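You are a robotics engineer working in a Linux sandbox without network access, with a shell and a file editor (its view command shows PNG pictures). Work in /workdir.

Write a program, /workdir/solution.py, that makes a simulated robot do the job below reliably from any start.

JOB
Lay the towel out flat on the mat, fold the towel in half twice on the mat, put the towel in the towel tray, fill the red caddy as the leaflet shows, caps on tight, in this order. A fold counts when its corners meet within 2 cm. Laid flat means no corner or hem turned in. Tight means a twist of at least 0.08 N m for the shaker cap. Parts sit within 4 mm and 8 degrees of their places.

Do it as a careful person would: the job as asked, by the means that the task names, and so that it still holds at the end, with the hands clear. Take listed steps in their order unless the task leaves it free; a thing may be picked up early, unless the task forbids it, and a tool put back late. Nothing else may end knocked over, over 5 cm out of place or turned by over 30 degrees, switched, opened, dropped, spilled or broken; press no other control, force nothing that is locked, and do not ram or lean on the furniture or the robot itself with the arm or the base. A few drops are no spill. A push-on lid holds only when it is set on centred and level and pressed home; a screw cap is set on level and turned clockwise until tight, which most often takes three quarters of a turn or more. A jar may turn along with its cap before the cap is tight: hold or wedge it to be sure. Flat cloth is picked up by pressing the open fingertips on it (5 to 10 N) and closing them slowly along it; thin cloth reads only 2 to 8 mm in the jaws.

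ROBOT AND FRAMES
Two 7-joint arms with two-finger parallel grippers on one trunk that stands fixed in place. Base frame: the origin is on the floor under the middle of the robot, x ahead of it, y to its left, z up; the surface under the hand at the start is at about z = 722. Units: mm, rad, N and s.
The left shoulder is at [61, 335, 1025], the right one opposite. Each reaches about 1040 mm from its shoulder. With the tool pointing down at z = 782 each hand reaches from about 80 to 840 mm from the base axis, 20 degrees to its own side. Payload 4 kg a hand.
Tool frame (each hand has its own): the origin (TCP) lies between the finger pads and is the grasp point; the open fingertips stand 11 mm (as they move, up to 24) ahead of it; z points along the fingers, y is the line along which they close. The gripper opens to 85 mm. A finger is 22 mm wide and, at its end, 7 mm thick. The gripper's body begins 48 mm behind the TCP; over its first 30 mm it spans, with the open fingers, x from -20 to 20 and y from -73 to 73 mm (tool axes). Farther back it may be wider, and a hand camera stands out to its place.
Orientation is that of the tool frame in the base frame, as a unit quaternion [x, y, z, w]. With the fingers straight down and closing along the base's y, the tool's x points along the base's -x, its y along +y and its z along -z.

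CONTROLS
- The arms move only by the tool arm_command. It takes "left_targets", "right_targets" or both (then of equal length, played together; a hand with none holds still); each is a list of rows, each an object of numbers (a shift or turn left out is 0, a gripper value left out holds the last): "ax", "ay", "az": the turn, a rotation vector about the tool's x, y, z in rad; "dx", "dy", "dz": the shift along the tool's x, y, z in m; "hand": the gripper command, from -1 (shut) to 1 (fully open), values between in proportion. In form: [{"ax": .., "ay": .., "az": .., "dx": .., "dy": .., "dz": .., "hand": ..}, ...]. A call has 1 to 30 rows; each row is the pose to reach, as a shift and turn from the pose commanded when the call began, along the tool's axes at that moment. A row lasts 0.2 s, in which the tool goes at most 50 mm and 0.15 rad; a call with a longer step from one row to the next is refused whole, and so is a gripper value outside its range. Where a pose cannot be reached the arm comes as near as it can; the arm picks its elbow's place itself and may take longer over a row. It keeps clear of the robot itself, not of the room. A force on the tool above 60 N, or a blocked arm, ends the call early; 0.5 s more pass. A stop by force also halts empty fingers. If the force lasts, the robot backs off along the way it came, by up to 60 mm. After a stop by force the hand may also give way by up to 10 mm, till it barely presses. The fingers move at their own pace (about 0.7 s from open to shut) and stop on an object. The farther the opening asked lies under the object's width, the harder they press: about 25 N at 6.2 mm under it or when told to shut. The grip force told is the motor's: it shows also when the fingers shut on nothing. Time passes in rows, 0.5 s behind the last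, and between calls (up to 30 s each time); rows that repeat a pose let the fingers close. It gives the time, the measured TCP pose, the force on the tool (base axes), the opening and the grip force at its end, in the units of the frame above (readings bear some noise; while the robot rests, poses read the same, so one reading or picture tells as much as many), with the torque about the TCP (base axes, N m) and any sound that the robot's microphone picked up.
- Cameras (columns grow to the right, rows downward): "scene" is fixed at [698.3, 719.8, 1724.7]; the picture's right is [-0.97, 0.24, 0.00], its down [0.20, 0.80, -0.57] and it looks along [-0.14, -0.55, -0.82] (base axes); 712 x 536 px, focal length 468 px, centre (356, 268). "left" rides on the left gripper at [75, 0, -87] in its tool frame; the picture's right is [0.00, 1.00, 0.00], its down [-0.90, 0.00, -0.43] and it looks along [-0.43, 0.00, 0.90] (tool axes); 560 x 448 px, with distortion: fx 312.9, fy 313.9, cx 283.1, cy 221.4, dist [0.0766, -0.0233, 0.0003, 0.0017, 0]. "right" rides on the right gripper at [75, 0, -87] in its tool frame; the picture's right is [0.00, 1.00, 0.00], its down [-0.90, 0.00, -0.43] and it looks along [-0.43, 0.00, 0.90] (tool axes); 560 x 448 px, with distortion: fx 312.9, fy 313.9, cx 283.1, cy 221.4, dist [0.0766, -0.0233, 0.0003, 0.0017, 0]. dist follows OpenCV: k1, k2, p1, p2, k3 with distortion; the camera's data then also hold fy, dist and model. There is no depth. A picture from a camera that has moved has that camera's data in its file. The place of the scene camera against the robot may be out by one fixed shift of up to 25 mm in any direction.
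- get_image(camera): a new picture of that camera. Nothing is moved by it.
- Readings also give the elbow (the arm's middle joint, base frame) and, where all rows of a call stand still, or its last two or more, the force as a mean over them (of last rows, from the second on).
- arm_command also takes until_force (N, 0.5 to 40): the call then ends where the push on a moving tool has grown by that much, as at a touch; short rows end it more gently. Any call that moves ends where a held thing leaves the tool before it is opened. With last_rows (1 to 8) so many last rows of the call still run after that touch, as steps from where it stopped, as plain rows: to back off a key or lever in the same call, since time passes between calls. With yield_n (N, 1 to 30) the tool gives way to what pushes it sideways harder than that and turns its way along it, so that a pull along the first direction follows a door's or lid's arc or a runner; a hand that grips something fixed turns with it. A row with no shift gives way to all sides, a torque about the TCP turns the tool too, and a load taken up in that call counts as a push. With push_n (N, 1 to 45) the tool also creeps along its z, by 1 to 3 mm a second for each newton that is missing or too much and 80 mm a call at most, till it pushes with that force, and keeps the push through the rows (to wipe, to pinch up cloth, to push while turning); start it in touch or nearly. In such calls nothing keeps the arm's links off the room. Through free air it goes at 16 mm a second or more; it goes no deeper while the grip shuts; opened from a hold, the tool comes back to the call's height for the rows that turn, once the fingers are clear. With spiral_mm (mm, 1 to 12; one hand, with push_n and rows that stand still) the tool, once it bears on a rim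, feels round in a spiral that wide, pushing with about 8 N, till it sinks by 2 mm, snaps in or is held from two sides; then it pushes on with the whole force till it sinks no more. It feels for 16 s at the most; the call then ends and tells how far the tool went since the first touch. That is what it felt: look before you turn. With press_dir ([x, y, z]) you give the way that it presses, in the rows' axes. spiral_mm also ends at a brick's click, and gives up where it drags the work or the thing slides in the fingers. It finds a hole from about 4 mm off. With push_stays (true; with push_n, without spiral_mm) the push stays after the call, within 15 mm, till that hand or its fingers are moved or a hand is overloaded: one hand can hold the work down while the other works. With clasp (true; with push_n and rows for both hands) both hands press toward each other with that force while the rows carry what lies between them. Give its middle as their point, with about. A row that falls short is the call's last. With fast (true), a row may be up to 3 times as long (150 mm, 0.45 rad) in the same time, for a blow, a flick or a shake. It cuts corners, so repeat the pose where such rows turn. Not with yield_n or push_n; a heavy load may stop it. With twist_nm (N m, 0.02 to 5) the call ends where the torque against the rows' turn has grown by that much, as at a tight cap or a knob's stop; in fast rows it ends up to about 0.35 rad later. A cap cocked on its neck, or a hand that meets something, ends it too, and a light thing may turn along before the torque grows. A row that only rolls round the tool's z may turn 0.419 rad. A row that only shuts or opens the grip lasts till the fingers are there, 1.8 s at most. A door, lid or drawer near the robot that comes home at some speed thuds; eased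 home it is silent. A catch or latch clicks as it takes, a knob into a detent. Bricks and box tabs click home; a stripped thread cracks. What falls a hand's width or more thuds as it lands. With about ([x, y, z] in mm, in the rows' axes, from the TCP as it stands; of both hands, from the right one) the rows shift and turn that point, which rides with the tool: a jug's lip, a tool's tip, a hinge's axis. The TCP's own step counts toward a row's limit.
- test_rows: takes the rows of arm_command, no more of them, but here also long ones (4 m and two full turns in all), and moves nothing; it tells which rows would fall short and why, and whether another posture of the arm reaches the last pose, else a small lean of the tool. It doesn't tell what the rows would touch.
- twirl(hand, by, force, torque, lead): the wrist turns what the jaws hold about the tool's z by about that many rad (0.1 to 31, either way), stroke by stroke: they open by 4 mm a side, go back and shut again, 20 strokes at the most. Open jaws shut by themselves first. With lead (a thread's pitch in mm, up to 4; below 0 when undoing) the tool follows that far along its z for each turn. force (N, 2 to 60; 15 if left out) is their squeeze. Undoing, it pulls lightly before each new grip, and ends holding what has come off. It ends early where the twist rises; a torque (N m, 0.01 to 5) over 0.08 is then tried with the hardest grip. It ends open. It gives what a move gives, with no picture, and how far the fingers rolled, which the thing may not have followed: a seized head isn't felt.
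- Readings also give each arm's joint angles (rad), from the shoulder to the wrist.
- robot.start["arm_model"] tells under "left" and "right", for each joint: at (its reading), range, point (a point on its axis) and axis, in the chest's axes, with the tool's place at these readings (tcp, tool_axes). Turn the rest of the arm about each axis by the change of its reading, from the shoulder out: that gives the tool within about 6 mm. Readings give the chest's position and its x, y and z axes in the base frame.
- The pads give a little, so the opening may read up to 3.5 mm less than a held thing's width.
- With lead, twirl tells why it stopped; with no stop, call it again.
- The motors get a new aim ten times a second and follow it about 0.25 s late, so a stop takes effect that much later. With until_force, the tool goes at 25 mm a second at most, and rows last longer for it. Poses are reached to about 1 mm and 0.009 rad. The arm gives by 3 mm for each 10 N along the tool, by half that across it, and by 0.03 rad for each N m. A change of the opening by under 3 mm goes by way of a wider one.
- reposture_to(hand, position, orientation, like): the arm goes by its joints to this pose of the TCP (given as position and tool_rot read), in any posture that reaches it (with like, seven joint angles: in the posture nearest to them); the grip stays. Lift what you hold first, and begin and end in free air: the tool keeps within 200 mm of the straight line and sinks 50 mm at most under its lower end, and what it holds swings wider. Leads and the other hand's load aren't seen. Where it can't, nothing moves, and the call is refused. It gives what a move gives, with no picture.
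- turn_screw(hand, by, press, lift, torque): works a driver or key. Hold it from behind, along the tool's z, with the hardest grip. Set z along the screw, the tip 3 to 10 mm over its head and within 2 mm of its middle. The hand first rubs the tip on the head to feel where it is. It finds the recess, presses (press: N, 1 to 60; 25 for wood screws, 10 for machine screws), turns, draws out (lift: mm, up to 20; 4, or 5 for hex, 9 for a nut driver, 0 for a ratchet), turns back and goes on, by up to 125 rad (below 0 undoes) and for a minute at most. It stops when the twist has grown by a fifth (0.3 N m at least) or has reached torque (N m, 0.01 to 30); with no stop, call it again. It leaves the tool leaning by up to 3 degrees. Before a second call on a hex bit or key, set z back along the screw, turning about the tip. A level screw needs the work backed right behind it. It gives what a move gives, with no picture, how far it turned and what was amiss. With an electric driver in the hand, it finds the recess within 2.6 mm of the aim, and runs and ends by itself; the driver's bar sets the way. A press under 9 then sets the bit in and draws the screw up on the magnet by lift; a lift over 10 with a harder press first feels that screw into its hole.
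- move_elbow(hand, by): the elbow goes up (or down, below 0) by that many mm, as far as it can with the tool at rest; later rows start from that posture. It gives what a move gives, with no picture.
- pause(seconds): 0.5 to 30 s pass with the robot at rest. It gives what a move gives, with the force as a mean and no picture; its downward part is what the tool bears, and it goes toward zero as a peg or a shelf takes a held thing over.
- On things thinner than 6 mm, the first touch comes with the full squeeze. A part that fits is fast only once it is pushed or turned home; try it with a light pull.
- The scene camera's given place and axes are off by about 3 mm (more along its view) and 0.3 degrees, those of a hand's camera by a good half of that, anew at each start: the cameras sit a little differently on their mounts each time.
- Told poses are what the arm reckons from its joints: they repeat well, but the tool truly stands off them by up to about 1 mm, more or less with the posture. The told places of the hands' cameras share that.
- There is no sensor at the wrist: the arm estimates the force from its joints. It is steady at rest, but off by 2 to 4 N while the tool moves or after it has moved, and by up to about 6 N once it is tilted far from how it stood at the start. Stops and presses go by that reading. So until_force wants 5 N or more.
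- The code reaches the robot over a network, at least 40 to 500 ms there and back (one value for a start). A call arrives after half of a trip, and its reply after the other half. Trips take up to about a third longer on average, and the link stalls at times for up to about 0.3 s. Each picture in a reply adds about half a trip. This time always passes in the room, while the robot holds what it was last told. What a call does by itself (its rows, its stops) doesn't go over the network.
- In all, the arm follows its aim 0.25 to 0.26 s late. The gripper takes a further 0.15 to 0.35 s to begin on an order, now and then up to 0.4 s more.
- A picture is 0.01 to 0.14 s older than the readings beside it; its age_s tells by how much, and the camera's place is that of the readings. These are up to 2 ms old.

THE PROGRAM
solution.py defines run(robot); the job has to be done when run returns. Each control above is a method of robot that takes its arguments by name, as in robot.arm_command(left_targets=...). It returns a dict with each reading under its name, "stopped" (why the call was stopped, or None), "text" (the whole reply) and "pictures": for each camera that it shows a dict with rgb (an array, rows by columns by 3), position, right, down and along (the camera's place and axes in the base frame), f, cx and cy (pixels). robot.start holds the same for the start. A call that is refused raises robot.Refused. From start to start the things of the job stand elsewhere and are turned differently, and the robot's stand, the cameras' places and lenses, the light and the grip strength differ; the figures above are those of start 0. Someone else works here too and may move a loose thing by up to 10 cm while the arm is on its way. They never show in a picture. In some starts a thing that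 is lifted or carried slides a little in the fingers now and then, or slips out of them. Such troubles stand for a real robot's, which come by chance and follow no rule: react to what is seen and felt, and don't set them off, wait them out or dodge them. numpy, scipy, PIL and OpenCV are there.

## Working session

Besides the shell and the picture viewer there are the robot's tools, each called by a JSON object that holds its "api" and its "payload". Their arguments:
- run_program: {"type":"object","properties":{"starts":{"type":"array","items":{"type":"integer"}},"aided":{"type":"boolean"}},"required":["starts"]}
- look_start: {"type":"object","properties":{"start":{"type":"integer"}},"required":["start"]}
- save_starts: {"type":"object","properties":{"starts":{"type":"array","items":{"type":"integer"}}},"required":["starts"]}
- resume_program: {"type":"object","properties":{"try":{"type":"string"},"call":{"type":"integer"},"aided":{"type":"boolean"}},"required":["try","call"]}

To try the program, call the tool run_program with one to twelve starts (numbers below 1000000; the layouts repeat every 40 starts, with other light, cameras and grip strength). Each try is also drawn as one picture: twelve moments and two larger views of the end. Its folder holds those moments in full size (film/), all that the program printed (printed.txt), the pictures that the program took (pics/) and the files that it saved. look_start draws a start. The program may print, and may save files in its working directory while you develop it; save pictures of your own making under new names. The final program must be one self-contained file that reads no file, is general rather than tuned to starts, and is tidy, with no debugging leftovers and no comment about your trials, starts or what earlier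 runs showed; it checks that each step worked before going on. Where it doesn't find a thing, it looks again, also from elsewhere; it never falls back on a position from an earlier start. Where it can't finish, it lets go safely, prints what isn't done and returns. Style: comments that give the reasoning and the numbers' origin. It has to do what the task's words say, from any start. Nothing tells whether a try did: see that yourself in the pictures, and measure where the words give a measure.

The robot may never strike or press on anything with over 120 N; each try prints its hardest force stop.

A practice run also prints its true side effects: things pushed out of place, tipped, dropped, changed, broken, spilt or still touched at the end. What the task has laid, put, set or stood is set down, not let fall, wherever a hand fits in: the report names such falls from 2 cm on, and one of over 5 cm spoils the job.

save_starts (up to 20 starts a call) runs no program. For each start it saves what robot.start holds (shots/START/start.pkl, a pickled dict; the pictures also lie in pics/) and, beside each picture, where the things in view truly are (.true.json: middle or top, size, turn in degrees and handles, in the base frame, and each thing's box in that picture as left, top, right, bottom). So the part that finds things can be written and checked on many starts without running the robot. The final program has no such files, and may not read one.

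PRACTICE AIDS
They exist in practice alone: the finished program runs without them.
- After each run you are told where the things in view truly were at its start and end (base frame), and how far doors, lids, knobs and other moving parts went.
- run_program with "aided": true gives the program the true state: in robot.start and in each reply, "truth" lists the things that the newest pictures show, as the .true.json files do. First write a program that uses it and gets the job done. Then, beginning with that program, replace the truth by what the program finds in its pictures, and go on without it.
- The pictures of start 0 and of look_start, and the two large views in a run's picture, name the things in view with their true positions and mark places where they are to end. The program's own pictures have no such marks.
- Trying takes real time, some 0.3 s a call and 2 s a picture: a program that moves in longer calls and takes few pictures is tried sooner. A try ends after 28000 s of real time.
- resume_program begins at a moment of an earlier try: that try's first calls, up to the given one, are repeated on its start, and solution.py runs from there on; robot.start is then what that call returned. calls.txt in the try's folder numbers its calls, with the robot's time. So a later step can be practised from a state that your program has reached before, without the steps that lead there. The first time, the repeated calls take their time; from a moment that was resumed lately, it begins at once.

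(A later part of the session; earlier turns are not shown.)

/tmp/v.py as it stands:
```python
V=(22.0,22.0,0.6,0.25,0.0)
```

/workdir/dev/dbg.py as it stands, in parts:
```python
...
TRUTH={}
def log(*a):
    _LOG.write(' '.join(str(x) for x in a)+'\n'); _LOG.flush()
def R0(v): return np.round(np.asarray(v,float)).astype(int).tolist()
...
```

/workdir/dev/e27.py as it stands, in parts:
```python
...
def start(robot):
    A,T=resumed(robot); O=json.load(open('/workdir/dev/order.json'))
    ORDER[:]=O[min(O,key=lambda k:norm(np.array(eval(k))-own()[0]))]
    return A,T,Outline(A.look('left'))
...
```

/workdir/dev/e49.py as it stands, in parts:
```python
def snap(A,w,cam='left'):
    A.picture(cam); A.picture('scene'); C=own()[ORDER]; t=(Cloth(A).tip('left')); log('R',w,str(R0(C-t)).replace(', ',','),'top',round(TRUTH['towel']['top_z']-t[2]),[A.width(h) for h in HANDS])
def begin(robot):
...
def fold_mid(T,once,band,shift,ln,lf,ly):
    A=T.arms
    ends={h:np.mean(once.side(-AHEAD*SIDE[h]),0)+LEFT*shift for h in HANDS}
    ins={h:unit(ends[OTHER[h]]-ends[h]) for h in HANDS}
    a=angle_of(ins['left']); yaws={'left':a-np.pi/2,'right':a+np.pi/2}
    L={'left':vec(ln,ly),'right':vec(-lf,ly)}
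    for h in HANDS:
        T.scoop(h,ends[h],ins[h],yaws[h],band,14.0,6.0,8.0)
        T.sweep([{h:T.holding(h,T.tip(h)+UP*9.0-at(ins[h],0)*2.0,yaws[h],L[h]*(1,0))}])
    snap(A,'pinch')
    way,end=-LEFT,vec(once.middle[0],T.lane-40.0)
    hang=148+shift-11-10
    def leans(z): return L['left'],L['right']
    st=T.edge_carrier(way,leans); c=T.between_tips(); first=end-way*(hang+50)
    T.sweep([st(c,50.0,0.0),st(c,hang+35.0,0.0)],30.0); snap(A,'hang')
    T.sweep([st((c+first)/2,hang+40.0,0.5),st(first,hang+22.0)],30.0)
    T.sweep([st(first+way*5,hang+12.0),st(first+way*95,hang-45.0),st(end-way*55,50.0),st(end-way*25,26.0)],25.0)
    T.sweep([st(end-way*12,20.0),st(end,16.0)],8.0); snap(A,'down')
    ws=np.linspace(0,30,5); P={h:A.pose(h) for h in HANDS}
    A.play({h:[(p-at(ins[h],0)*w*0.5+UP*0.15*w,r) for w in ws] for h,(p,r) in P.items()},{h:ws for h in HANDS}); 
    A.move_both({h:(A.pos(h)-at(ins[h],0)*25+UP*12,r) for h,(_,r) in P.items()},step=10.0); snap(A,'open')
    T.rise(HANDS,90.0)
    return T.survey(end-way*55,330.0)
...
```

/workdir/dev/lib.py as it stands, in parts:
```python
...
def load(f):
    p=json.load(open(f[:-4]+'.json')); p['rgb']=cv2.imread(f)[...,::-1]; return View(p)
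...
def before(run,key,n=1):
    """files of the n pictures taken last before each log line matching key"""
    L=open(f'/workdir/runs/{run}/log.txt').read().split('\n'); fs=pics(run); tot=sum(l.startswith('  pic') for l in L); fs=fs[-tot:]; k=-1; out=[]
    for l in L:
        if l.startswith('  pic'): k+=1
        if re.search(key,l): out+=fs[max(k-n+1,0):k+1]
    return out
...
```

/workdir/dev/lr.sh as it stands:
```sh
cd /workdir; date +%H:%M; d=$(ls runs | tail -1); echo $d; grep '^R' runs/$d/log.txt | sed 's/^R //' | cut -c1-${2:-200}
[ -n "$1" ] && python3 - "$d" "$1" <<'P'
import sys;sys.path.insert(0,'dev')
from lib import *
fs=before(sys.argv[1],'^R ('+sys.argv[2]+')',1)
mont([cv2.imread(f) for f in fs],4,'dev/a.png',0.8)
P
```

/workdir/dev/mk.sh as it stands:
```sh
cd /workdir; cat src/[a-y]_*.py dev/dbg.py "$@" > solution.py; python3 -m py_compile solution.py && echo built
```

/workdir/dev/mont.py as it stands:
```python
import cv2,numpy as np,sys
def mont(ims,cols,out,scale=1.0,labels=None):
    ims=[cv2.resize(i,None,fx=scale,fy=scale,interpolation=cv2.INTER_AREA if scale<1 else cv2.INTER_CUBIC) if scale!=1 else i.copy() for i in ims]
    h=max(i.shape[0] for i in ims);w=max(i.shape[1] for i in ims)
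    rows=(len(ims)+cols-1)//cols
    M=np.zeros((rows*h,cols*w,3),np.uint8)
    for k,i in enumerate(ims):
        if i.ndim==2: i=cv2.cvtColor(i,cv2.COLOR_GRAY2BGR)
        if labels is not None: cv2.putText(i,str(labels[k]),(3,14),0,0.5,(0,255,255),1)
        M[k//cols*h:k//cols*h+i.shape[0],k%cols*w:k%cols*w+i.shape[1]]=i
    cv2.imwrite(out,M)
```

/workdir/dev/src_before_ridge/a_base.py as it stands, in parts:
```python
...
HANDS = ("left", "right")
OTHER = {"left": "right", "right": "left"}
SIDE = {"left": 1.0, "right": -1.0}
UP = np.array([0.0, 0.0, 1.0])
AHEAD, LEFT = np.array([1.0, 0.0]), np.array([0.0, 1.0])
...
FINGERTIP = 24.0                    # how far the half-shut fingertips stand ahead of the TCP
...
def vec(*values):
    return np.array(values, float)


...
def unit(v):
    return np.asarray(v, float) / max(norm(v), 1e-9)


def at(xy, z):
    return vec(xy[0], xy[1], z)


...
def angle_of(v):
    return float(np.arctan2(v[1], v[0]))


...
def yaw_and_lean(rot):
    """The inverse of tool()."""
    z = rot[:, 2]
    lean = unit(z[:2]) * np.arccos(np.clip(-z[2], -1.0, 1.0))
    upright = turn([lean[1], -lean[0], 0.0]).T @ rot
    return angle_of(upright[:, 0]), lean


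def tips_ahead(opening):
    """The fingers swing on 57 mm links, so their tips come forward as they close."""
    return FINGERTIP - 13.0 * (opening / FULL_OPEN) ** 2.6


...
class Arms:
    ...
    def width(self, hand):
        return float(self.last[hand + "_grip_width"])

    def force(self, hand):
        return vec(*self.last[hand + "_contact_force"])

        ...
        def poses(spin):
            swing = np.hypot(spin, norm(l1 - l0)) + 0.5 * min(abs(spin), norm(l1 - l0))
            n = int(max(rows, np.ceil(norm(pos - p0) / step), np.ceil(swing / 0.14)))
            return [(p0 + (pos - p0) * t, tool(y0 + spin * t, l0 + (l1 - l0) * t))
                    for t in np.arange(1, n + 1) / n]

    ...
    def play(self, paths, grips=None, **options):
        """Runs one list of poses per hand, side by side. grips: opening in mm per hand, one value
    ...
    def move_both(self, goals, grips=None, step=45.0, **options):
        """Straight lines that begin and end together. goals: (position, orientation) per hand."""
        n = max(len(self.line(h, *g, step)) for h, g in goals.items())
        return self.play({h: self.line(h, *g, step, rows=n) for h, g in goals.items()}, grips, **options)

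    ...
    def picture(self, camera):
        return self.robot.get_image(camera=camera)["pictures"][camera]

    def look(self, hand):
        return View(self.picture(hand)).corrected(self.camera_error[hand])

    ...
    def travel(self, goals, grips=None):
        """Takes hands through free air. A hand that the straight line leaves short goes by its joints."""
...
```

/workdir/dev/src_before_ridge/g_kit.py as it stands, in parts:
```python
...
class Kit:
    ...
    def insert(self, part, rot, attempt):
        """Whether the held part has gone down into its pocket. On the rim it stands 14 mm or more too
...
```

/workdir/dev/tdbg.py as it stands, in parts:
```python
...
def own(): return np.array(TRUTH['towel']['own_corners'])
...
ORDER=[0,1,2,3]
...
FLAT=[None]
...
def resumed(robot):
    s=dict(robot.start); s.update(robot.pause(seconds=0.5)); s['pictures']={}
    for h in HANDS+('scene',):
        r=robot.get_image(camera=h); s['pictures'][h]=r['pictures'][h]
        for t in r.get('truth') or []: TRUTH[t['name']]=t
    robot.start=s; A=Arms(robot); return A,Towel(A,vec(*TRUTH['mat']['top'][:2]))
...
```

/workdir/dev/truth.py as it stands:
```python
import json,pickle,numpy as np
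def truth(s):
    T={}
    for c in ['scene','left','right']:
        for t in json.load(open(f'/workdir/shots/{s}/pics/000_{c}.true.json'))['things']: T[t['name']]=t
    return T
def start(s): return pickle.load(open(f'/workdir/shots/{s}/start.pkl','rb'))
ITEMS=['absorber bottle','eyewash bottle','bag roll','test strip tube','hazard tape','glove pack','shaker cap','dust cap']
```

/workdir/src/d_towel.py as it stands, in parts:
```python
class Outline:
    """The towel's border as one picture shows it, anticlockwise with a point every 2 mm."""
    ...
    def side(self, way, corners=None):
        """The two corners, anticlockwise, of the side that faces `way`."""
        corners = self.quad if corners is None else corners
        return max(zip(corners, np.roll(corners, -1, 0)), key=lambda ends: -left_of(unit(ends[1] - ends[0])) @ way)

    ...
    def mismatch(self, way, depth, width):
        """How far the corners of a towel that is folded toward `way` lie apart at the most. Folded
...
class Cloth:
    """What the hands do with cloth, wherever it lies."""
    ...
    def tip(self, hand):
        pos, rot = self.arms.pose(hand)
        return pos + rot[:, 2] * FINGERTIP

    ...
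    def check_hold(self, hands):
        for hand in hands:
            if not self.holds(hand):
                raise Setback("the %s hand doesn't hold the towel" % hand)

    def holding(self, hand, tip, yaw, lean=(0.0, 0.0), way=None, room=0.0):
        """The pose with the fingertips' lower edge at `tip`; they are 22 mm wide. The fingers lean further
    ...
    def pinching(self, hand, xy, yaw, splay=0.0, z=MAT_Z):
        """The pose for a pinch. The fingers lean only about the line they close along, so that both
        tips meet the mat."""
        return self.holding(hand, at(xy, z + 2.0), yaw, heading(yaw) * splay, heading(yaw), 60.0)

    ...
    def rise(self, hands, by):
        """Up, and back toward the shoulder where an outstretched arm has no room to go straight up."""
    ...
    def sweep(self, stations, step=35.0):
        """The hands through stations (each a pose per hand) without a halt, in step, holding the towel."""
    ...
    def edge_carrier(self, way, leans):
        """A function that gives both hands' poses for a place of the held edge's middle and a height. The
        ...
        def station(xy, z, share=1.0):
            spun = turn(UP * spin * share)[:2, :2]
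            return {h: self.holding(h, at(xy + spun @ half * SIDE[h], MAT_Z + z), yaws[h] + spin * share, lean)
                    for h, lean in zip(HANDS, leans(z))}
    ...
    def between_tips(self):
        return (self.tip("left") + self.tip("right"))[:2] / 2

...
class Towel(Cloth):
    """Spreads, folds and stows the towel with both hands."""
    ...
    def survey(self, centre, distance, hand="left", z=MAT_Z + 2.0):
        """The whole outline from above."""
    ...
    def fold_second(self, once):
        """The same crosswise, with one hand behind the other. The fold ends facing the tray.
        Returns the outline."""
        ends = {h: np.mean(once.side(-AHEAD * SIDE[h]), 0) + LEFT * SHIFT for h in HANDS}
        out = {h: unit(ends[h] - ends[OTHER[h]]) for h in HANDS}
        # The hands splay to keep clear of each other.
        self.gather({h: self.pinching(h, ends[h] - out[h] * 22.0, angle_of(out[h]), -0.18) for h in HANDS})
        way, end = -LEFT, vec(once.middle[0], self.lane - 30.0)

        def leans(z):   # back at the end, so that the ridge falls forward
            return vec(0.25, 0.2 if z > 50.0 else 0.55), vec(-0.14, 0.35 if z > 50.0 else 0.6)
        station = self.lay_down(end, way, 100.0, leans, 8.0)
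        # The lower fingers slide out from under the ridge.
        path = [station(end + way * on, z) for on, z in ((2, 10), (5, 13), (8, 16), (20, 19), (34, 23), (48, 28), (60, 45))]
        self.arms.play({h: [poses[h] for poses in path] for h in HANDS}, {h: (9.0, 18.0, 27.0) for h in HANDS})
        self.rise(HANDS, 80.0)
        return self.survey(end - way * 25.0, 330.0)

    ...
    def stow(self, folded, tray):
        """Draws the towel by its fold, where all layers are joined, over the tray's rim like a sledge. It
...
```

{"api": "resume_program", "payload": {"try": "073_start11", "call": 109, "aided": true}}

```text
start 11: the program ran to its end; ended at 276 s after 10 calls; force stops 0; side effects: sk cloth is still touched; picture: runs/114_start11/film.png
truly, at the start (base frame, mm): towel middle [863.0, 188.0, 739.0], its own corners [[804.0, 228.0, 723.0], [902.0, 251.0, 723.0], [947.0, 176.0, 742.0], [773.0, 44.0, 723.0]], 32% lying open; mat top [650.0, 5.0, 722.0], turned -90.0 degrees; tray top [560.0, -390.0, 724.0], turned -90.0 degrees; spill kit caddy middle [519.0, 466.0, 736.0], turned 103.0 degrees; absorber bottle middle [742.0, 518.0, 757.0], turned -65.0 degrees; eyewash bottle middle [848.0, 284.0, 757.0], turned -98.0 degrees; bag roll middle [770.0, 390.0, 755.0], turned -46.0 degrees; test strip tube middle [666.0, 463.0, 750.0], turned 137.0 degrees; hazard tape middle [600.0, 139.0, 731.0], turned -51.0 degrees; glove pack middle [704.0, 329.0, 750.0], turned -14.0 degrees; shaker cap middle [668.0, 522.0, 727.0], turned -147.0 degrees; dust cap middle [436.0, 205.0, 732.0], turned -81.0 degrees
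truly, at the end (base frame, mm): towel middle [556.0, -87.0, 725.0], its own corners [[457.0, 54.0, 725.0], [458.0, -229.0, 723.0], [462.0, -231.0, 723.0], [462.0, 57.0, 723.0]], 49% lying open; mat top [650.0, 5.0, 722.0], turned -90.0 degrees; tray top [560.0, -390.0, 724.0], turned -90.0 degrees; spill kit caddy middle [519.0, 466.0, 736.0], turned 103.0 degrees; absorber bottle middle [742.0, 518.0, 757.0], turned -65.0 degrees; eyewash bottle middle [848.0, 284.0, 757.0], turned -98.0 degrees; bag roll middle [770.0, 390.0, 755.0], turned -46.0 degrees; test strip tube middle [666.0, 463.0, 750.0], turned 137.0 degrees; hazard tape middle [600.0, 139.0, 731.0], turned -51.0 degrees; glove pack middle [704.0, 329.0, 750.0], turned -14.0 degrees; shaker cap middle [668.0, 522.0, 727.0], turned -147.0 degrees; dust cap middle [436.0, 205.0, 732.0], turned -81.0 degrees; towel tray middle [560.0, -390.0, 735.0], turned -90.0 degrees; lockout padlock middle [490.0, -743.0, 755.0], turned -8.0 degrees
```

```bash
cd /workdir && bash dev/lr.sh; d=$(ls runs | tail -1); ls runs/$d/pics | head -40
```

```text
08:36
114_start11
variant (22.0, 22.0, 0.6, 0.25, 0.0)
w left 3.3
EXC ^^^^^^^^^^^^^^^^^^^^^^^^^^^^^^^^^^^^^^|  File "solution.py", line 737, in sweep|    self.check_hold(paths)|    ~~~~~~~~~~~~~~~^^^^^^^|  File "solution.py", line 632, in check_hold|    raise Setbac
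142_left.json
142_left.png
144_left.json
144_left.png
145_right.json
145_right.png
146_scene.json
146_scene.png
147_left.json
147_left.png
```

```bash
cd /workdir && d=$(ls runs | tail -1); cat runs/$d/log.txt | cut -c1-250 | tail; tail -12 runs/$d/calls.txt | cut -c1-250
```

```text
R variant (22.0, 22.0, 0.6, 0.25, 0.0)
> scoop left [457.2, -68.3] [1.0, 0.0] -1.56 22.0 14.0 6.0 8.0
  [266|6] n9 l [458,-68,801]>[458,-68,800] w35.9 F[0,-2,0]  
  [268|7] n6 l [458,-68,758]>[458,-69,758] w35.9 F[0,-2,1]  
  [270|8] n2 l [458,-68,751]>[458,-68,751] w35.9 F[2,-2,1]  
  [273|14] n13 l [475,-68,751]>[476,-70,747] w3.3 F[-2,-2,8] {'push_n': 8.0} 
< scoop None
R w left 3.3
  [275|19] n4 l [465,-70,753]>[465,-68,747] w0.0 F[1,-4,0]  
R EXC ^^^^^^^^^^^^^^^^^^^^^^^^^^^^^^^^^^^^^^|  File "solution.py", line 737, in sweep|    self.check_hold(paths)|    ~~~~~~~~~~~~~~~^^^^^^^|  File "solution.py", line 632, in check_hold|    raise Setback("the %s hand doesn't hold the towel" % hand)|<
108 258.6 s arm_command
109 259.0 s get_image
110 260.7 s pause
111 261.1 s get_image
112 261.7 s get_image
113 262.4 s get_image
114 263.0 s get_image
115 266.1 s arm_command
116 268.2 s arm_command
117 269.5 s arm_command
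118 273.1 s arm_command
119 275.3 s arm_command
```

View /workdir/runs/114_start11/film.png

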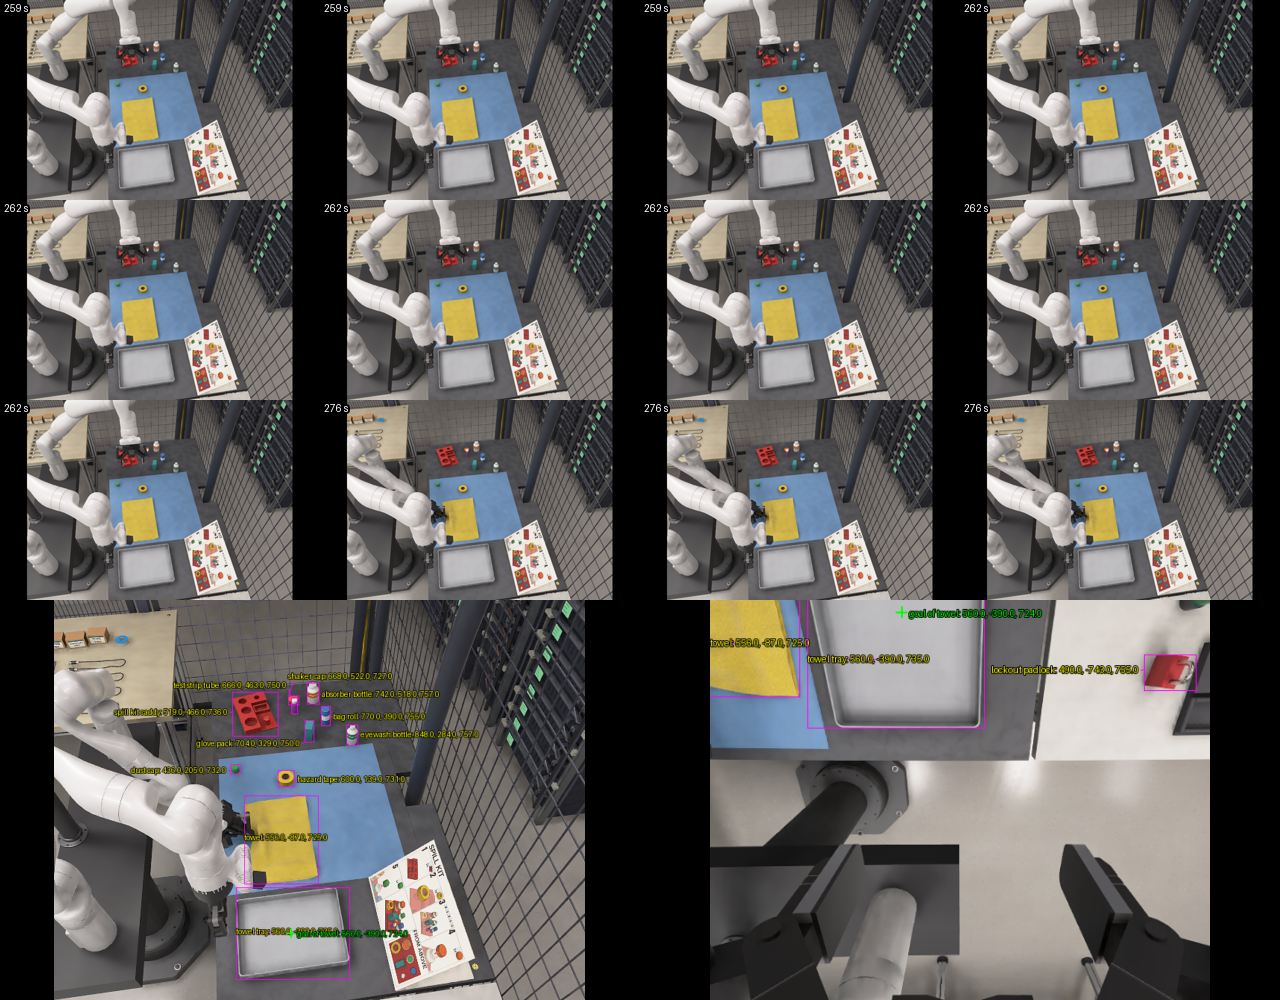

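```bash
cd /workdir && python3 - <<'E'
s=open('dev/e49.py').read()
s=s.replace("""        T.sweep([{h:T.holding(h,T.tip(h)+UP*9.0-at(ins[h],0)*2.0,yaws[h],L[h]*(1,0))}])
""","""        snap(A,'pinch',h)
        T.sweep([{h:T.holding(h,T.tip(h)+UP*14.0,yaws[h],L[h]*(0.5,0))}])
""").replace("14.0,6.0,8.0","10.0,4.0,9.0").replace("A.picture(cam); A.picture('scene');","A.picture(cam);")
open('dev/e49.py','w').write(s)
E
echo "V=(38.0,22.0,0.6,0.25,0.0)" > /tmp/v.py; bash dev/mk.sh dev/tdbg.py dev/e49.py /tmp/v.py
```

```text
built
```

{"api": "resume_program", "payload": {"try": "073_start11", "call": 109, "aided": true}}

```text
start 11: the program ran to its end; ended at 312 s after 32 calls; force stops 0; side effects: none; picture: runs/115_start11/film.png
truly, at the start (base frame, mm): towel middle [863.0, 188.0, 739.0], its own corners [[804.0, 228.0, 723.0], [902.0, 251.0, 723.0], [947.0, 176.0, 742.0], [773.0, 44.0, 723.0]], 32% lying open; mat top [650.0, 5.0, 722.0], turned -90.0 degrees; tray top [560.0, -390.0, 724.0], turned -90.0 degrees; spill kit caddy middle [519.0, 466.0, 736.0], turned 103.0 degrees; absorber bottle middle [742.0, 518.0, 757.0], turned -65.0 degrees; eyewash bottle middle [848.0, 284.0, 757.0], turned -98.0 degrees; bag roll middle [770.0, 390.0, 755.0], turned -46.0 degrees; test strip tube middle [666.0, 463.0, 750.0], turned 137.0 degrees; hazard tape middle [600.0, 139.0, 731.0], turned -51.0 degrees; glove pack middle [704.0, 329.0, 750.0], turned -14.0 degrees; shaker cap middle [668.0, 522.0, 727.0], turned -147.0 degrees; dust cap middle [436.0, 205.0, 732.0], turned -81.0 degrees
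truly, at the end (base frame, mm): towel middle [590.0, -77.0, 732.0], its own corners [[468.0, -3.0, 728.0], [463.0, -77.0, 723.0], [614.0, -81.0, 723.0], [689.0, 5.0, 723.0]], 35% lying open; mat top [650.0, 5.0, 722.0], turned -90.0 degrees; tray top [560.0, -390.0, 724.0], turned -90.0 degrees; spill kit caddy middle [519.0, 466.0, 736.0], turned 103.0 degrees; absorber bottle middle [742.0, 518.0, 757.0], turned -65.0 degrees; eyewash bottle middle [848.0, 284.0, 757.0], turned -98.0 degrees; bag roll middle [770.0, 390.0, 755.0], turned -46.0 degrees; test strip tube middle [666.0, 463.0, 750.0], turned 137.0 degrees; hazard tape middle [600.0, 139.0, 731.0], turned -51.0 degrees; glove pack middle [704.0, 329.0, 750.0], turned -14.0 degrees; shaker cap middle [668.0, 522.0, 727.0], turned -147.0 degrees; dust cap middle [436.0, 205.0, 732.0], turned -81.0 degrees; towel tray middle [560.0, -390.0, 735.0], turned -90.0 degrees; lockout padlock middle [490.0, -743.0, 755.0], turned -8.0 degrees
```

```bash
cd /workdir && bash dev/lr.sh 'open|shut|pinch|hang|down|seen'
```

```text
08:38
115_start11
variant (38.0, 22.0, 0.6, 0.25, 0.0)
w left 2.2
pinch [[-42,-136,-1],[-36,-155,-1],[-38,110,-1],[-43,108,3]] top 22 [2.2, 85.1]
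w right 7.0
pinch [[-38,-137,-8],[-32,-162,-9],[-33,120,-9],[-38,113,-5]] top 20 [2.2, 7.0]
pinch [[-38,-137,-8],[-32,-162,-9],[-33,121,-9],[-38,112,-7]] top 22 [2.2, 2.2]
hang [[-26,-7,-100],[123,-101,-183],[195,14,-183],[-20,33,-90]] top 19 [2.2, 2.2]
down [[-34,52,-12],[116,45,-14],[192,132,-14],[-25,114,-14]] top 21 [2.2, 2.2]
open [[6,51,-32],[157,47,-32],[232,133,-32],[11,125,-27]] top 5 [30.3, 30.3]
seen 330 [265, 179, 234, 172] pairs [0, 0] [151, -4]
mis 123 [148, 200]
```

View /workdir/dev/a.png

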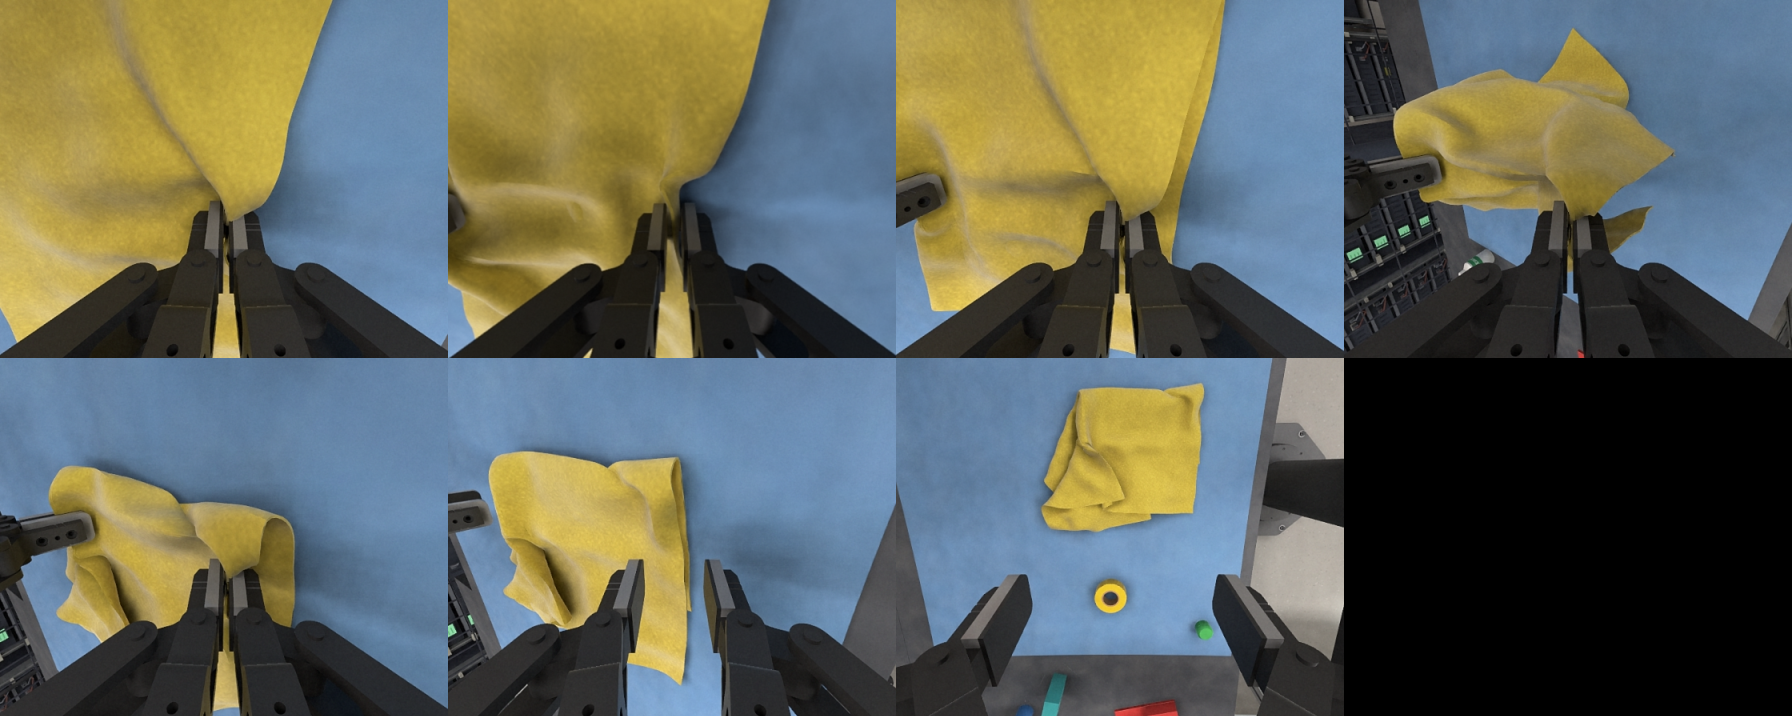

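```bash
cd /workdir && for r in 109 111 112; do d=$(ls runs | grep "^$r"); echo $d; grep '^R' runs/$d/log.txt | cut -c1-160; done
cat > dev/e50.py <<'E'
def snap(A,w,cam='left'):
    A.picture(cam); C=own()[ORDER]; t=(Cloth(A).tip('left')); log('R',w,str(R0(C-t)).replace(', ',','),'top',round(TRUTH['towel']['top_z']-t[2]),[A.width(h) for h in HANDS])
def begin(robot):
    A,T=resumed(robot); t=robot.start['time']
    run='073_start11' if abs(T.mat[0]-650)<9 else '108_start55' if t<300 else '108_start43'
    ORDER[:]=[d for d in json.load(open('/workdir/runs/%s/outl.json'%run)) if d['distance']==380][-1]['order']; FLAT[0]=own()
    return A,T,Outline(A.look('left'))
_sw=Towel.sweep; _K=[0]
def _sweep(self,*a,**k):
    _K[0]+=1
    _sw(self,*a,**k)
    if _K[0] in (1,4): snap(self.arms,{1:'hang',4:'down'}[_K[0]])
Towel.sweep=_sweep
def gather(self,poses):
    arms=self.arms
    def pose(hand,width,up=0.0):
        pos,rot=poses[hand]; return pos+rot[:,2]*(FINGERTIP-tips_ahead(width))+UP*up,rot
    arms.travel({h:pose(h,G[0][0],55.0) for h in HANDS},{h:G[0][0] for h in HANDS})
    for k,(opening,closed) in enumerate(G):
        if k:
            arms.move_both({h:pose(h,G[k-1][1],LIFT) for h in HANDS},step=10.0)
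            ws=np.linspace(G[k-1][1],opening,3); arms.play({h:[pose(h,w,LIFT) for w in ws] for h in HANDS},{h:ws for h in HANDS})
        arms.move_both({h:pose(h,opening,7.0) for h in HANDS},{h:opening for h in HANDS},step=8.0)
        arms.move_both({h:pose(h,opening) for h in HANDS},step=4.0)
        if k: snap(arms,'open')
        widths=np.r_[opening,opening,np.linspace(opening,closed,8),closed,closed]
        arms.play({h:[pose(h,w) for w in widths] for h in HANDS},{h:widths for h in HANDS},push_n=PUSH)
        snap(arms,'shut')
    if closed:
        arms.move_both({h:pose(h,closed,FREE) for h in HANDS},step=4.0)
        ws=np.r_[np.linspace(closed,0,5),0,0]; arms.play({h:[pose(h,w,FREE) for w in ws] for h in HANDS},{h:ws for h in HANDS}); snap(arms,'shut')
    self.check_hold(HANDS)
Towel.gather=gather
def body(robot):
    A,T,o=begin(robot); log('R variant',G,SHIFT,PUSH,LIFT,FREE)
    o=T.fold_second(o); o.mismatch(-LEFT,148.0,200.0)
    if STOW: o=T.stow(o,(T.mat+(-90,-395),0.0)); o.mismatch(-LEFT,148.0,200.0)
E
echo "G=((66,34),(80,30));SHIFT=2.0;PUSH=9.0;LIFT=10.0;FREE=3.0;STOW=False" > /tmp/v.py; bash dev/mk.sh dev/tdbg.py dev/e50.py /tmp/v.py
```

```text
109_start11
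R variant 0 84 0 -6
R pinch [[-19,-104,-2],[-17,-105,-3],[-21,123,-3],[-27,117,0]] top 30 [11.1, 8.9]
R hang [[-21,-6,-106],[13,-17,-139],[22,51,-139],[-26,7,-122]] top 26 [10.7, 3.7]
R down [[-17,-108,-6],[37,-151,-9],[41,-94,-9],[-19,-117,-9]] top 29 [10.7, 3.7]
R seen 330 [200, 221, 166, 168] 70 [[-27,10],[27,-34],[30,23],[-30,1]] dz 3 top 31
R mis 46 [148, 200]
111_start11
112_start11
R variant (16.0, 78.0, 3.0)
R EXC ,**k); log('<',n,_short(r)); return r|  File "solution.py", line 683, in gather|    self.check_hold(HANDS)|    ~~~~~~~~~~~~~~~^^^^^^^|  File "solution.py"
built
```

{"api": "resume_program", "payload": {"try": "073_start11", "call": 109, "aided": true}}

```text
start 11: the program ran to its end; ended at 330 s after 30 calls; force stops 0; side effects: none; picture: runs/116_start11/film.png
truly, at the start (base frame, mm): towel middle [863.0, 188.0, 739.0], its own corners [[804.0, 228.0, 723.0], [902.0, 251.0, 723.0], [947.0, 176.0, 742.0], [773.0, 44.0, 723.0]], 32% lying open; mat top [650.0, 5.0, 722.0], turned -90.0 degrees; tray top [560.0, -390.0, 724.0], turned -90.0 degrees; spill kit caddy middle [519.0, 466.0, 736.0], turned 103.0 degrees; absorber bottle middle [742.0, 518.0, 757.0], turned -65.0 degrees; eyewash bottle middle [848.0, 284.0, 757.0], turned -98.0 degrees; bag roll middle [770.0, 390.0, 755.0], turned -46.0 degrees; test strip tube middle [666.0, 463.0, 750.0], turned 137.0 degrees; hazard tape middle [600.0, 139.0, 731.0], turned -51.0 degrees; glove pack middle [704.0, 329.0, 750.0], turned -14.0 degrees; shaker cap middle [668.0, 522.0, 727.0], turned -147.0 degrees; dust cap middle [436.0, 205.0, 732.0], turned -81.0 degrees
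truly, at the end (base frame, mm): towel middle [552.0, -81.0, 726.0], its own corners [[458.0, -9.0, 727.0], [454.0, -23.0, 723.0], [456.0, -12.0, 723.0], [472.0, 9.0, 723.0]], 27% lying open; mat top [650.0, 5.0, 722.0], turned -90.0 degrees; tray top [560.0, -390.0, 724.0], turned -90.0 degrees; spill kit caddy middle [519.0, 466.0, 736.0], turned 103.0 degrees; absorber bottle middle [742.0, 518.0, 757.0], turned -65.0 degrees; eyewash bottle middle [848.0, 284.0, 757.0], turned -98.0 degrees; bag roll middle [770.0, 390.0, 755.0], turned -46.0 degrees; test strip tube middle [666.0, 463.0, 750.0], turned 137.0 degrees; hazard tape middle [600.0, 139.0, 731.0], turned -51.0 degrees; glove pack middle [704.0, 329.0, 750.0], turned -14.0 degrees; shaker cap middle [668.0, 522.0, 727.0], turned -147.0 degrees; dust cap middle [436.0, 205.0, 732.0], turned -81.0 degrees; towel tray middle [560.0, -390.0, 735.0], turned -90.0 degrees; lockout padlock middle [490.0, -743.0, 755.0], turned -8.0 degrees
```

```bash
cd /workdir && bash dev/lr.sh 'open|shut|pinch|hang|down|seen'
```

```text
08:44
116_start11
variant ((66, 34), (80, 30)) 2.0 9.0 10.0 3.0
shut [[-21,-130,-1],[-18,-131,-2],[-23,133,-2],[-27,131,0]] top 23 [32.9, 32.6]
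open [[-27,-129,8],[-24,-131,7],[-22,134,7],[-26,132,9]] top 34 [80.3, 80.3]
shut [[-25,-103,-2],[-22,-104,-3],[-21,112,-3],[-26,108,0]] top 38 [26.6, 26.6]
shut [[-28,-95,-3],[-26,-96,-4],[-12,115,-4],[-19,106,-2]] top 40 [12.6, 6.3]
hang [[-13,2,-107],[-20,6,-108],[-6,11,-126],[-20,8,-105]] top 39 [12.6, 3.7]
down [[-27,95,-9],[-25,105,-8],[-10,126,-9],[-23,109,-5]] top 34 [12.9, 4.1]
seen 330 [206, 204, 150, 169] 37 [[-6,-14],[-4,-3],[12,18],[-2,0]] dz 4 top 20
mis 37 [148, 200]
```

View /workdir/dev/a.png

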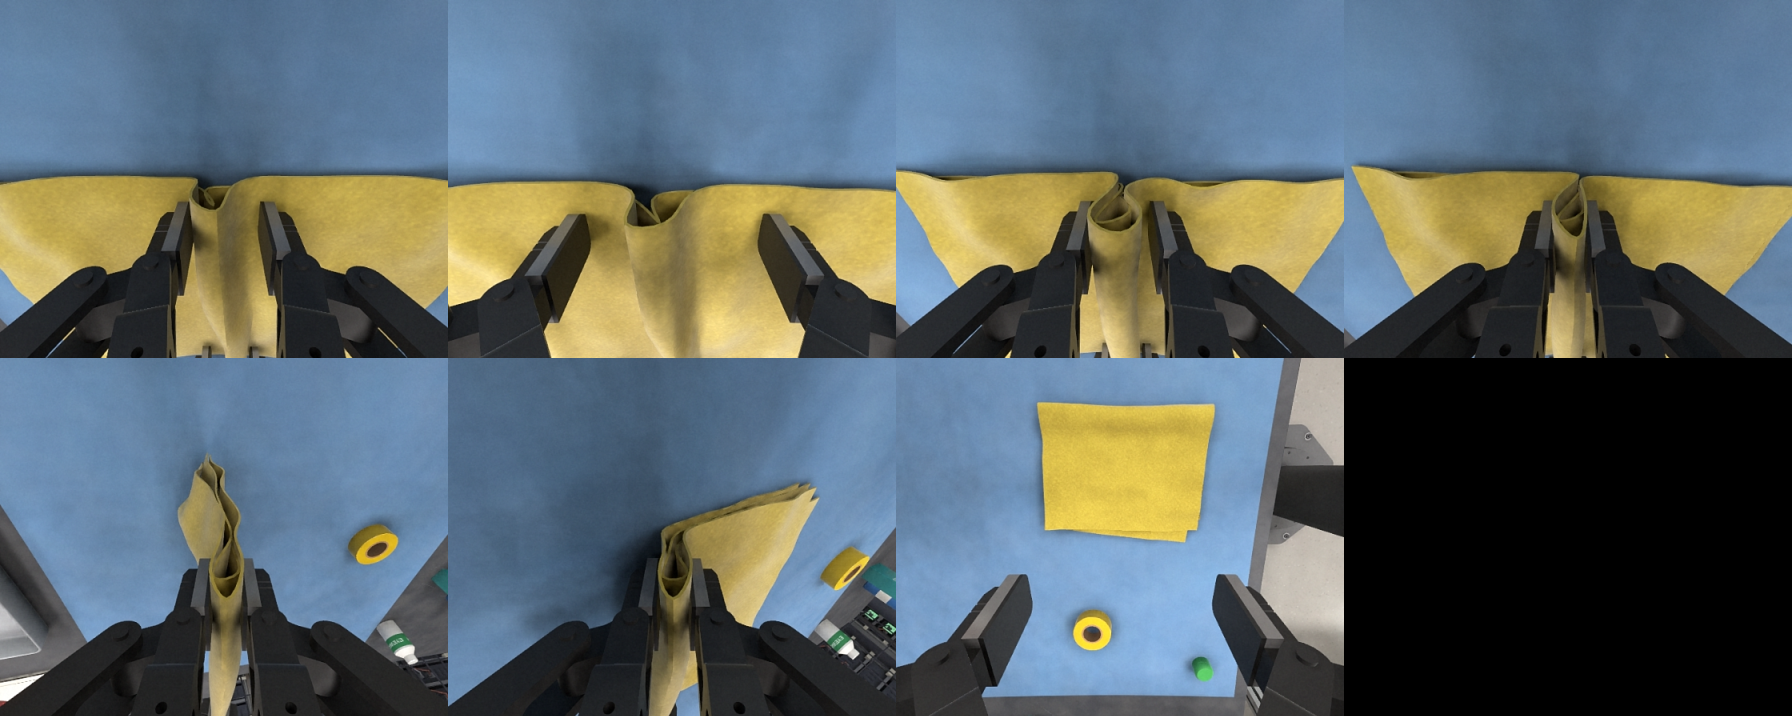

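```bash
cd /workdir && python3 - <<'E'
import sys;sys.path.insert(0,'dev')
from lib import *
ims=[]
for r,pat in (('116_start11','^R (shut|open|hang)'),('109_start11','^R (pinch)'),('110_start11','^R (pinch)'),('113_start11','^R (shut)')):
    for f in before(r,pat,1):
        im=cv2.imread(f)[190:330,213:353]; ims.append(cv2.resize(im,None,fx=3,fy=3,interpolation=cv2.INTER_CUBIC))
mont(ims,5,'dev/a.png',1.0)
E
```

```text
(no output)
```

View /workdir/dev/a.png

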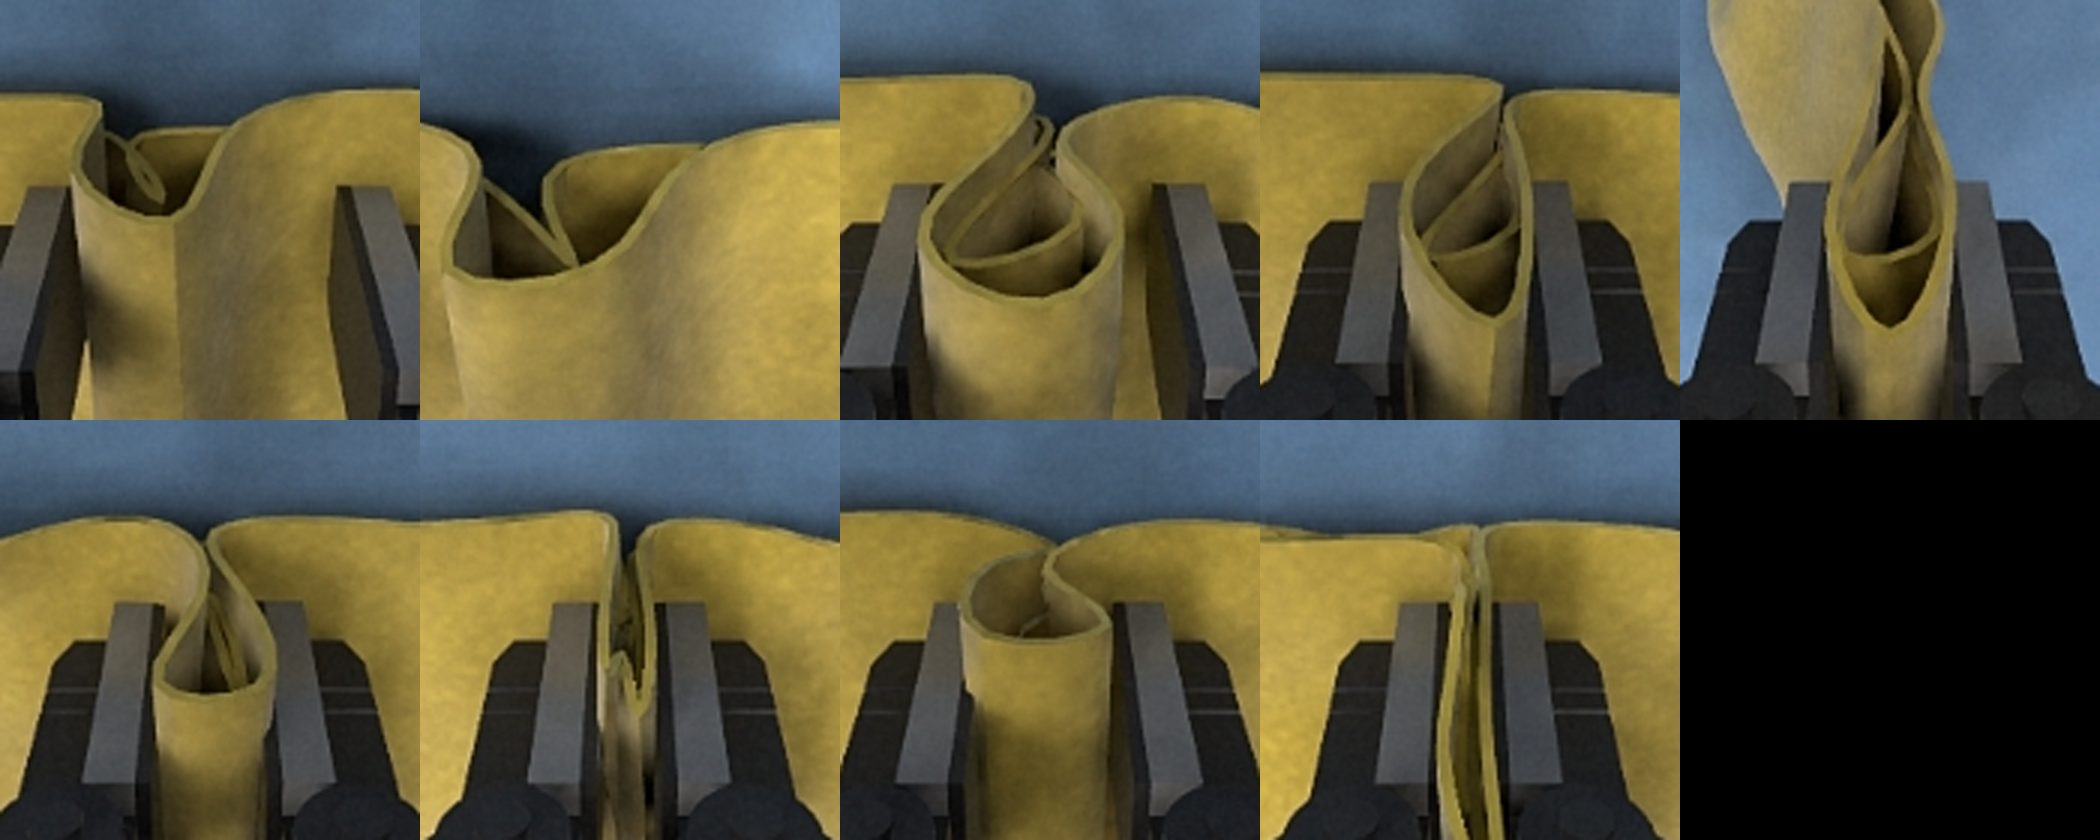

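```bash
cd /workdir && sed -i 's/station = self.lay_down(end, way, 100.0, leans, 8.0)/station = self.lay_down(end, way, HANG, leans, 8.0)/' src/d_towel.py && echo "G=((60,0),);SHIFT=0.0;PUSH=9.0;LIFT=10.0;FREE=3.0;STOW=False;HANG=121.0" > /tmp/v.py; bash dev/mk.sh dev/tdbg.py dev/e50.py /tmp/v.py
cat > dev/lz.sh <<'E'
cd /workdir; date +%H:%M; d=$(ls runs | tail -1); echo $d; grep '^R' runs/$d/log.txt | sed 's/^R //' | cut -c1-200
python3 - "$d" <<'P'
import sys;sys.path.insert(0,'dev')
from lib import *
ims=[cv2.resize(cv2.imread(f)[170:330,183:383],None,fx=2.2,fy=2.2,interpolation=cv2.INTER_CUBIC) for f in before(sys.argv[1],'^R (shut|hang|down)',1)]
ims+=[cv2.resize(cv2.imread(f),(440,352)) for f in before(sys.argv[1],'^R (seen)',1)]
mont(ims,min(len(ims),4) if len(ims)!=5 else 5,'dev/a.png',0.8)
P
E
```

```text
built
```

{"api": "resume_program", "payload": {"try": "073_start11", "call": 109, "aided": true}}

```text
start 11: the program ran to its end; ended at 301 s after 20 calls; force stops 0; side effects: none; picture: runs/117_start11/film.png
truly, at the start (base frame, mm): towel middle [863.0, 188.0, 739.0], its own corners [[804.0, 228.0, 723.0], [902.0, 251.0, 723.0], [947.0, 176.0, 742.0], [773.0, 44.0, 723.0]], 32% lying open; mat top [650.0, 5.0, 722.0], turned -90.0 degrees; tray top [560.0, -390.0, 724.0], turned -90.0 degrees; spill kit caddy middle [519.0, 466.0, 736.0], turned 103.0 degrees; absorber bottle middle [742.0, 518.0, 757.0], turned -65.0 degrees; eyewash bottle middle [848.0, 284.0, 757.0], turned -98.0 degrees; bag roll middle [770.0, 390.0, 755.0], turned -46.0 degrees; test strip tube middle [666.0, 463.0, 750.0], turned 137.0 degrees; hazard tape middle [600.0, 139.0, 731.0], turned -51.0 degrees; glove pack middle [704.0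, 329.0, 750.0], turned -14.0 degrees; shaker cap middle [668.0, 522.0, 727.0], turned -147.0 degrees; dust cap middle [436.0, 205.0, 732.0], turned -81.0 degrees
truly, at the end (base frame, mm): towel middle [551.0, -71.0, 726.0], its own corners [[456.0, -1.0, 728.0], [452.0, -15.0, 723.0], [454.0, -6.0, 725.0], [459.0, 2.0, 725.0]], 26% lying open; mat top [650.0, 5.0, 722.0], turned -90.0 degrees; tray top [560.0, -390.0, 724.0], turned -90.0 degrees; spill kit caddy middle [519.0, 466.0, 736.0], turned 103.0 degrees; absorber bottle middle [742.0, 518.0, 757.0], turned -65.0 degrees; eyewash bottle middle [848.0, 284.0, 757.0], turned -98.0 degrees; bag roll middle [770.0, 390.0, 755.0], turned -46.0 degrees; test strip tube middle [666.0, 463.0, 750.0], turned 137.0 degrees; hazard tape middle [600.0, 139.0, 731.0], turned -51.0 degrees; glove pack middle [704.0, 329.0, 750.0], turned -14.0 degrees; shaker cap middle [668.0, 522.0, 727.0], turned -147.0 degrees; dust cap middle [436.0, 205.0, 732.0], turned -81.0 degrees; towel tray middle [560.0, -390.0, 735.0], turned -90.0 degrees; lockout padlock middle [490.0, -743.0, 755.0], turned -8.0 degrees
```

```bash
cd /workdir && bash dev/lz.sh
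```

```text
08:47
117_start11
variant ((60, 0),) 0.0 9.0 10.0 3.0
shut [[-20,-118,-3],[-18,-120,-4],[-21,123,-4],[-25,121,-2]] top 25 [7.0, 4.1]
hang [[-20,-4,-118],[-21,-2,-121],[-16,4,-124],[-20,3,-118]] top 24 [4.4, 3.7]
down [[-27,106,-10],[-25,115,-8],[-20,123,-8],[-23,121,-5]] top 21 [4.8, 3.7]
seen 330 [204, 201, 152, 151] 18 [[-3,-10],[-1,-1],[4,7],[1,4]] dz 5 top 21
mis 10 [148, 200]
```

View /workdir/dev/a.png

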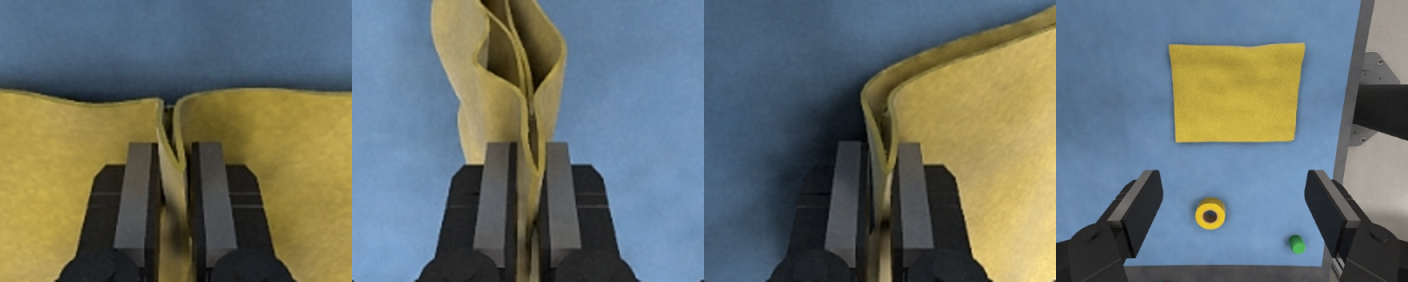

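```bash
cd /workdir && cat > dev/e51.py <<'E'
def fold_second(self,once):
    ends={h:np.mean(once.side(-AHEAD*SIDE[h]),0)+LEFT*SHIFT for h in HANDS}
    out={h:unit(ends[h]-ends[OTHER[h]]) for h in HANDS}
    self.gather({h:self.pinching(h,ends[h]-out[h]*22.0,angle_of(out[h]),-0.18) for h in HANDS})
    way,end=-LEFT,vec(once.middle[0],self.lane+ENDY)
    def leans(z): return vec(0.25,0.2 if z>50.0 else LN),vec(-0.14,0.35 if z>50.0 else LF)
    hang=HANG; centre,station,first=self.between_tips(),self.edge_carrier(way,leans),end-way*(hang+DRAG)
    self.sweep([station(centre,50.0,0.0),station(centre,hang+35.0,0.0)],30.0)
    self.sweep([station((centre+first)/2,hang+40.0,0.5),station(first,hang+22.0)],30.0)
    self.sweep([station(first+way*5.0,hang+12.0),station(first+way*85.0,hang-35.0),station(end-way*(45+LOW),45.0),station(end-way*(20+LOW),LAST+10.0)],25.0)
    self.sweep([station(end-way*(10+LOW),LAST+4.0),station(end-way*LOW,LAST),station(end,LAST)],8.0)
    log('R lean',[np.round(yaw_and_lean(self.arms.pose(h)[1])[1],2).tolist() for h in HANDS],R0(self.tip('left')),R0(self.arms.force('left')))
    path=[station(end+way*on,LAST+z) for on,z in ((2,2),(5,5),(8,8),(20,11),(34,15),(48,20),(60,37))]
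    self.arms.play({h:[poses[h] for poses in path] for h in HANDS},{h:(9.0,18.0,27.0) for h in HANDS})
    self.rise(HANDS,80.0)
    return self.survey(end-way*45.0,330.0)
Towel.fold_second=fold_second
E
echo "G=((60,0),);SHIFT=1.5;PUSH=9.0;LIFT=10.0;FREE=3.0;STOW=True;HANG=121.0;ENDY=-20;LN=0.65;LF=0.7;DRAG=80;LOW=20;LAST=6.0" > /tmp/v.py; bash dev/mk.sh dev/tdbg.py dev/e50.py dev/e51.py /tmp/v.py
```

```text
built
```

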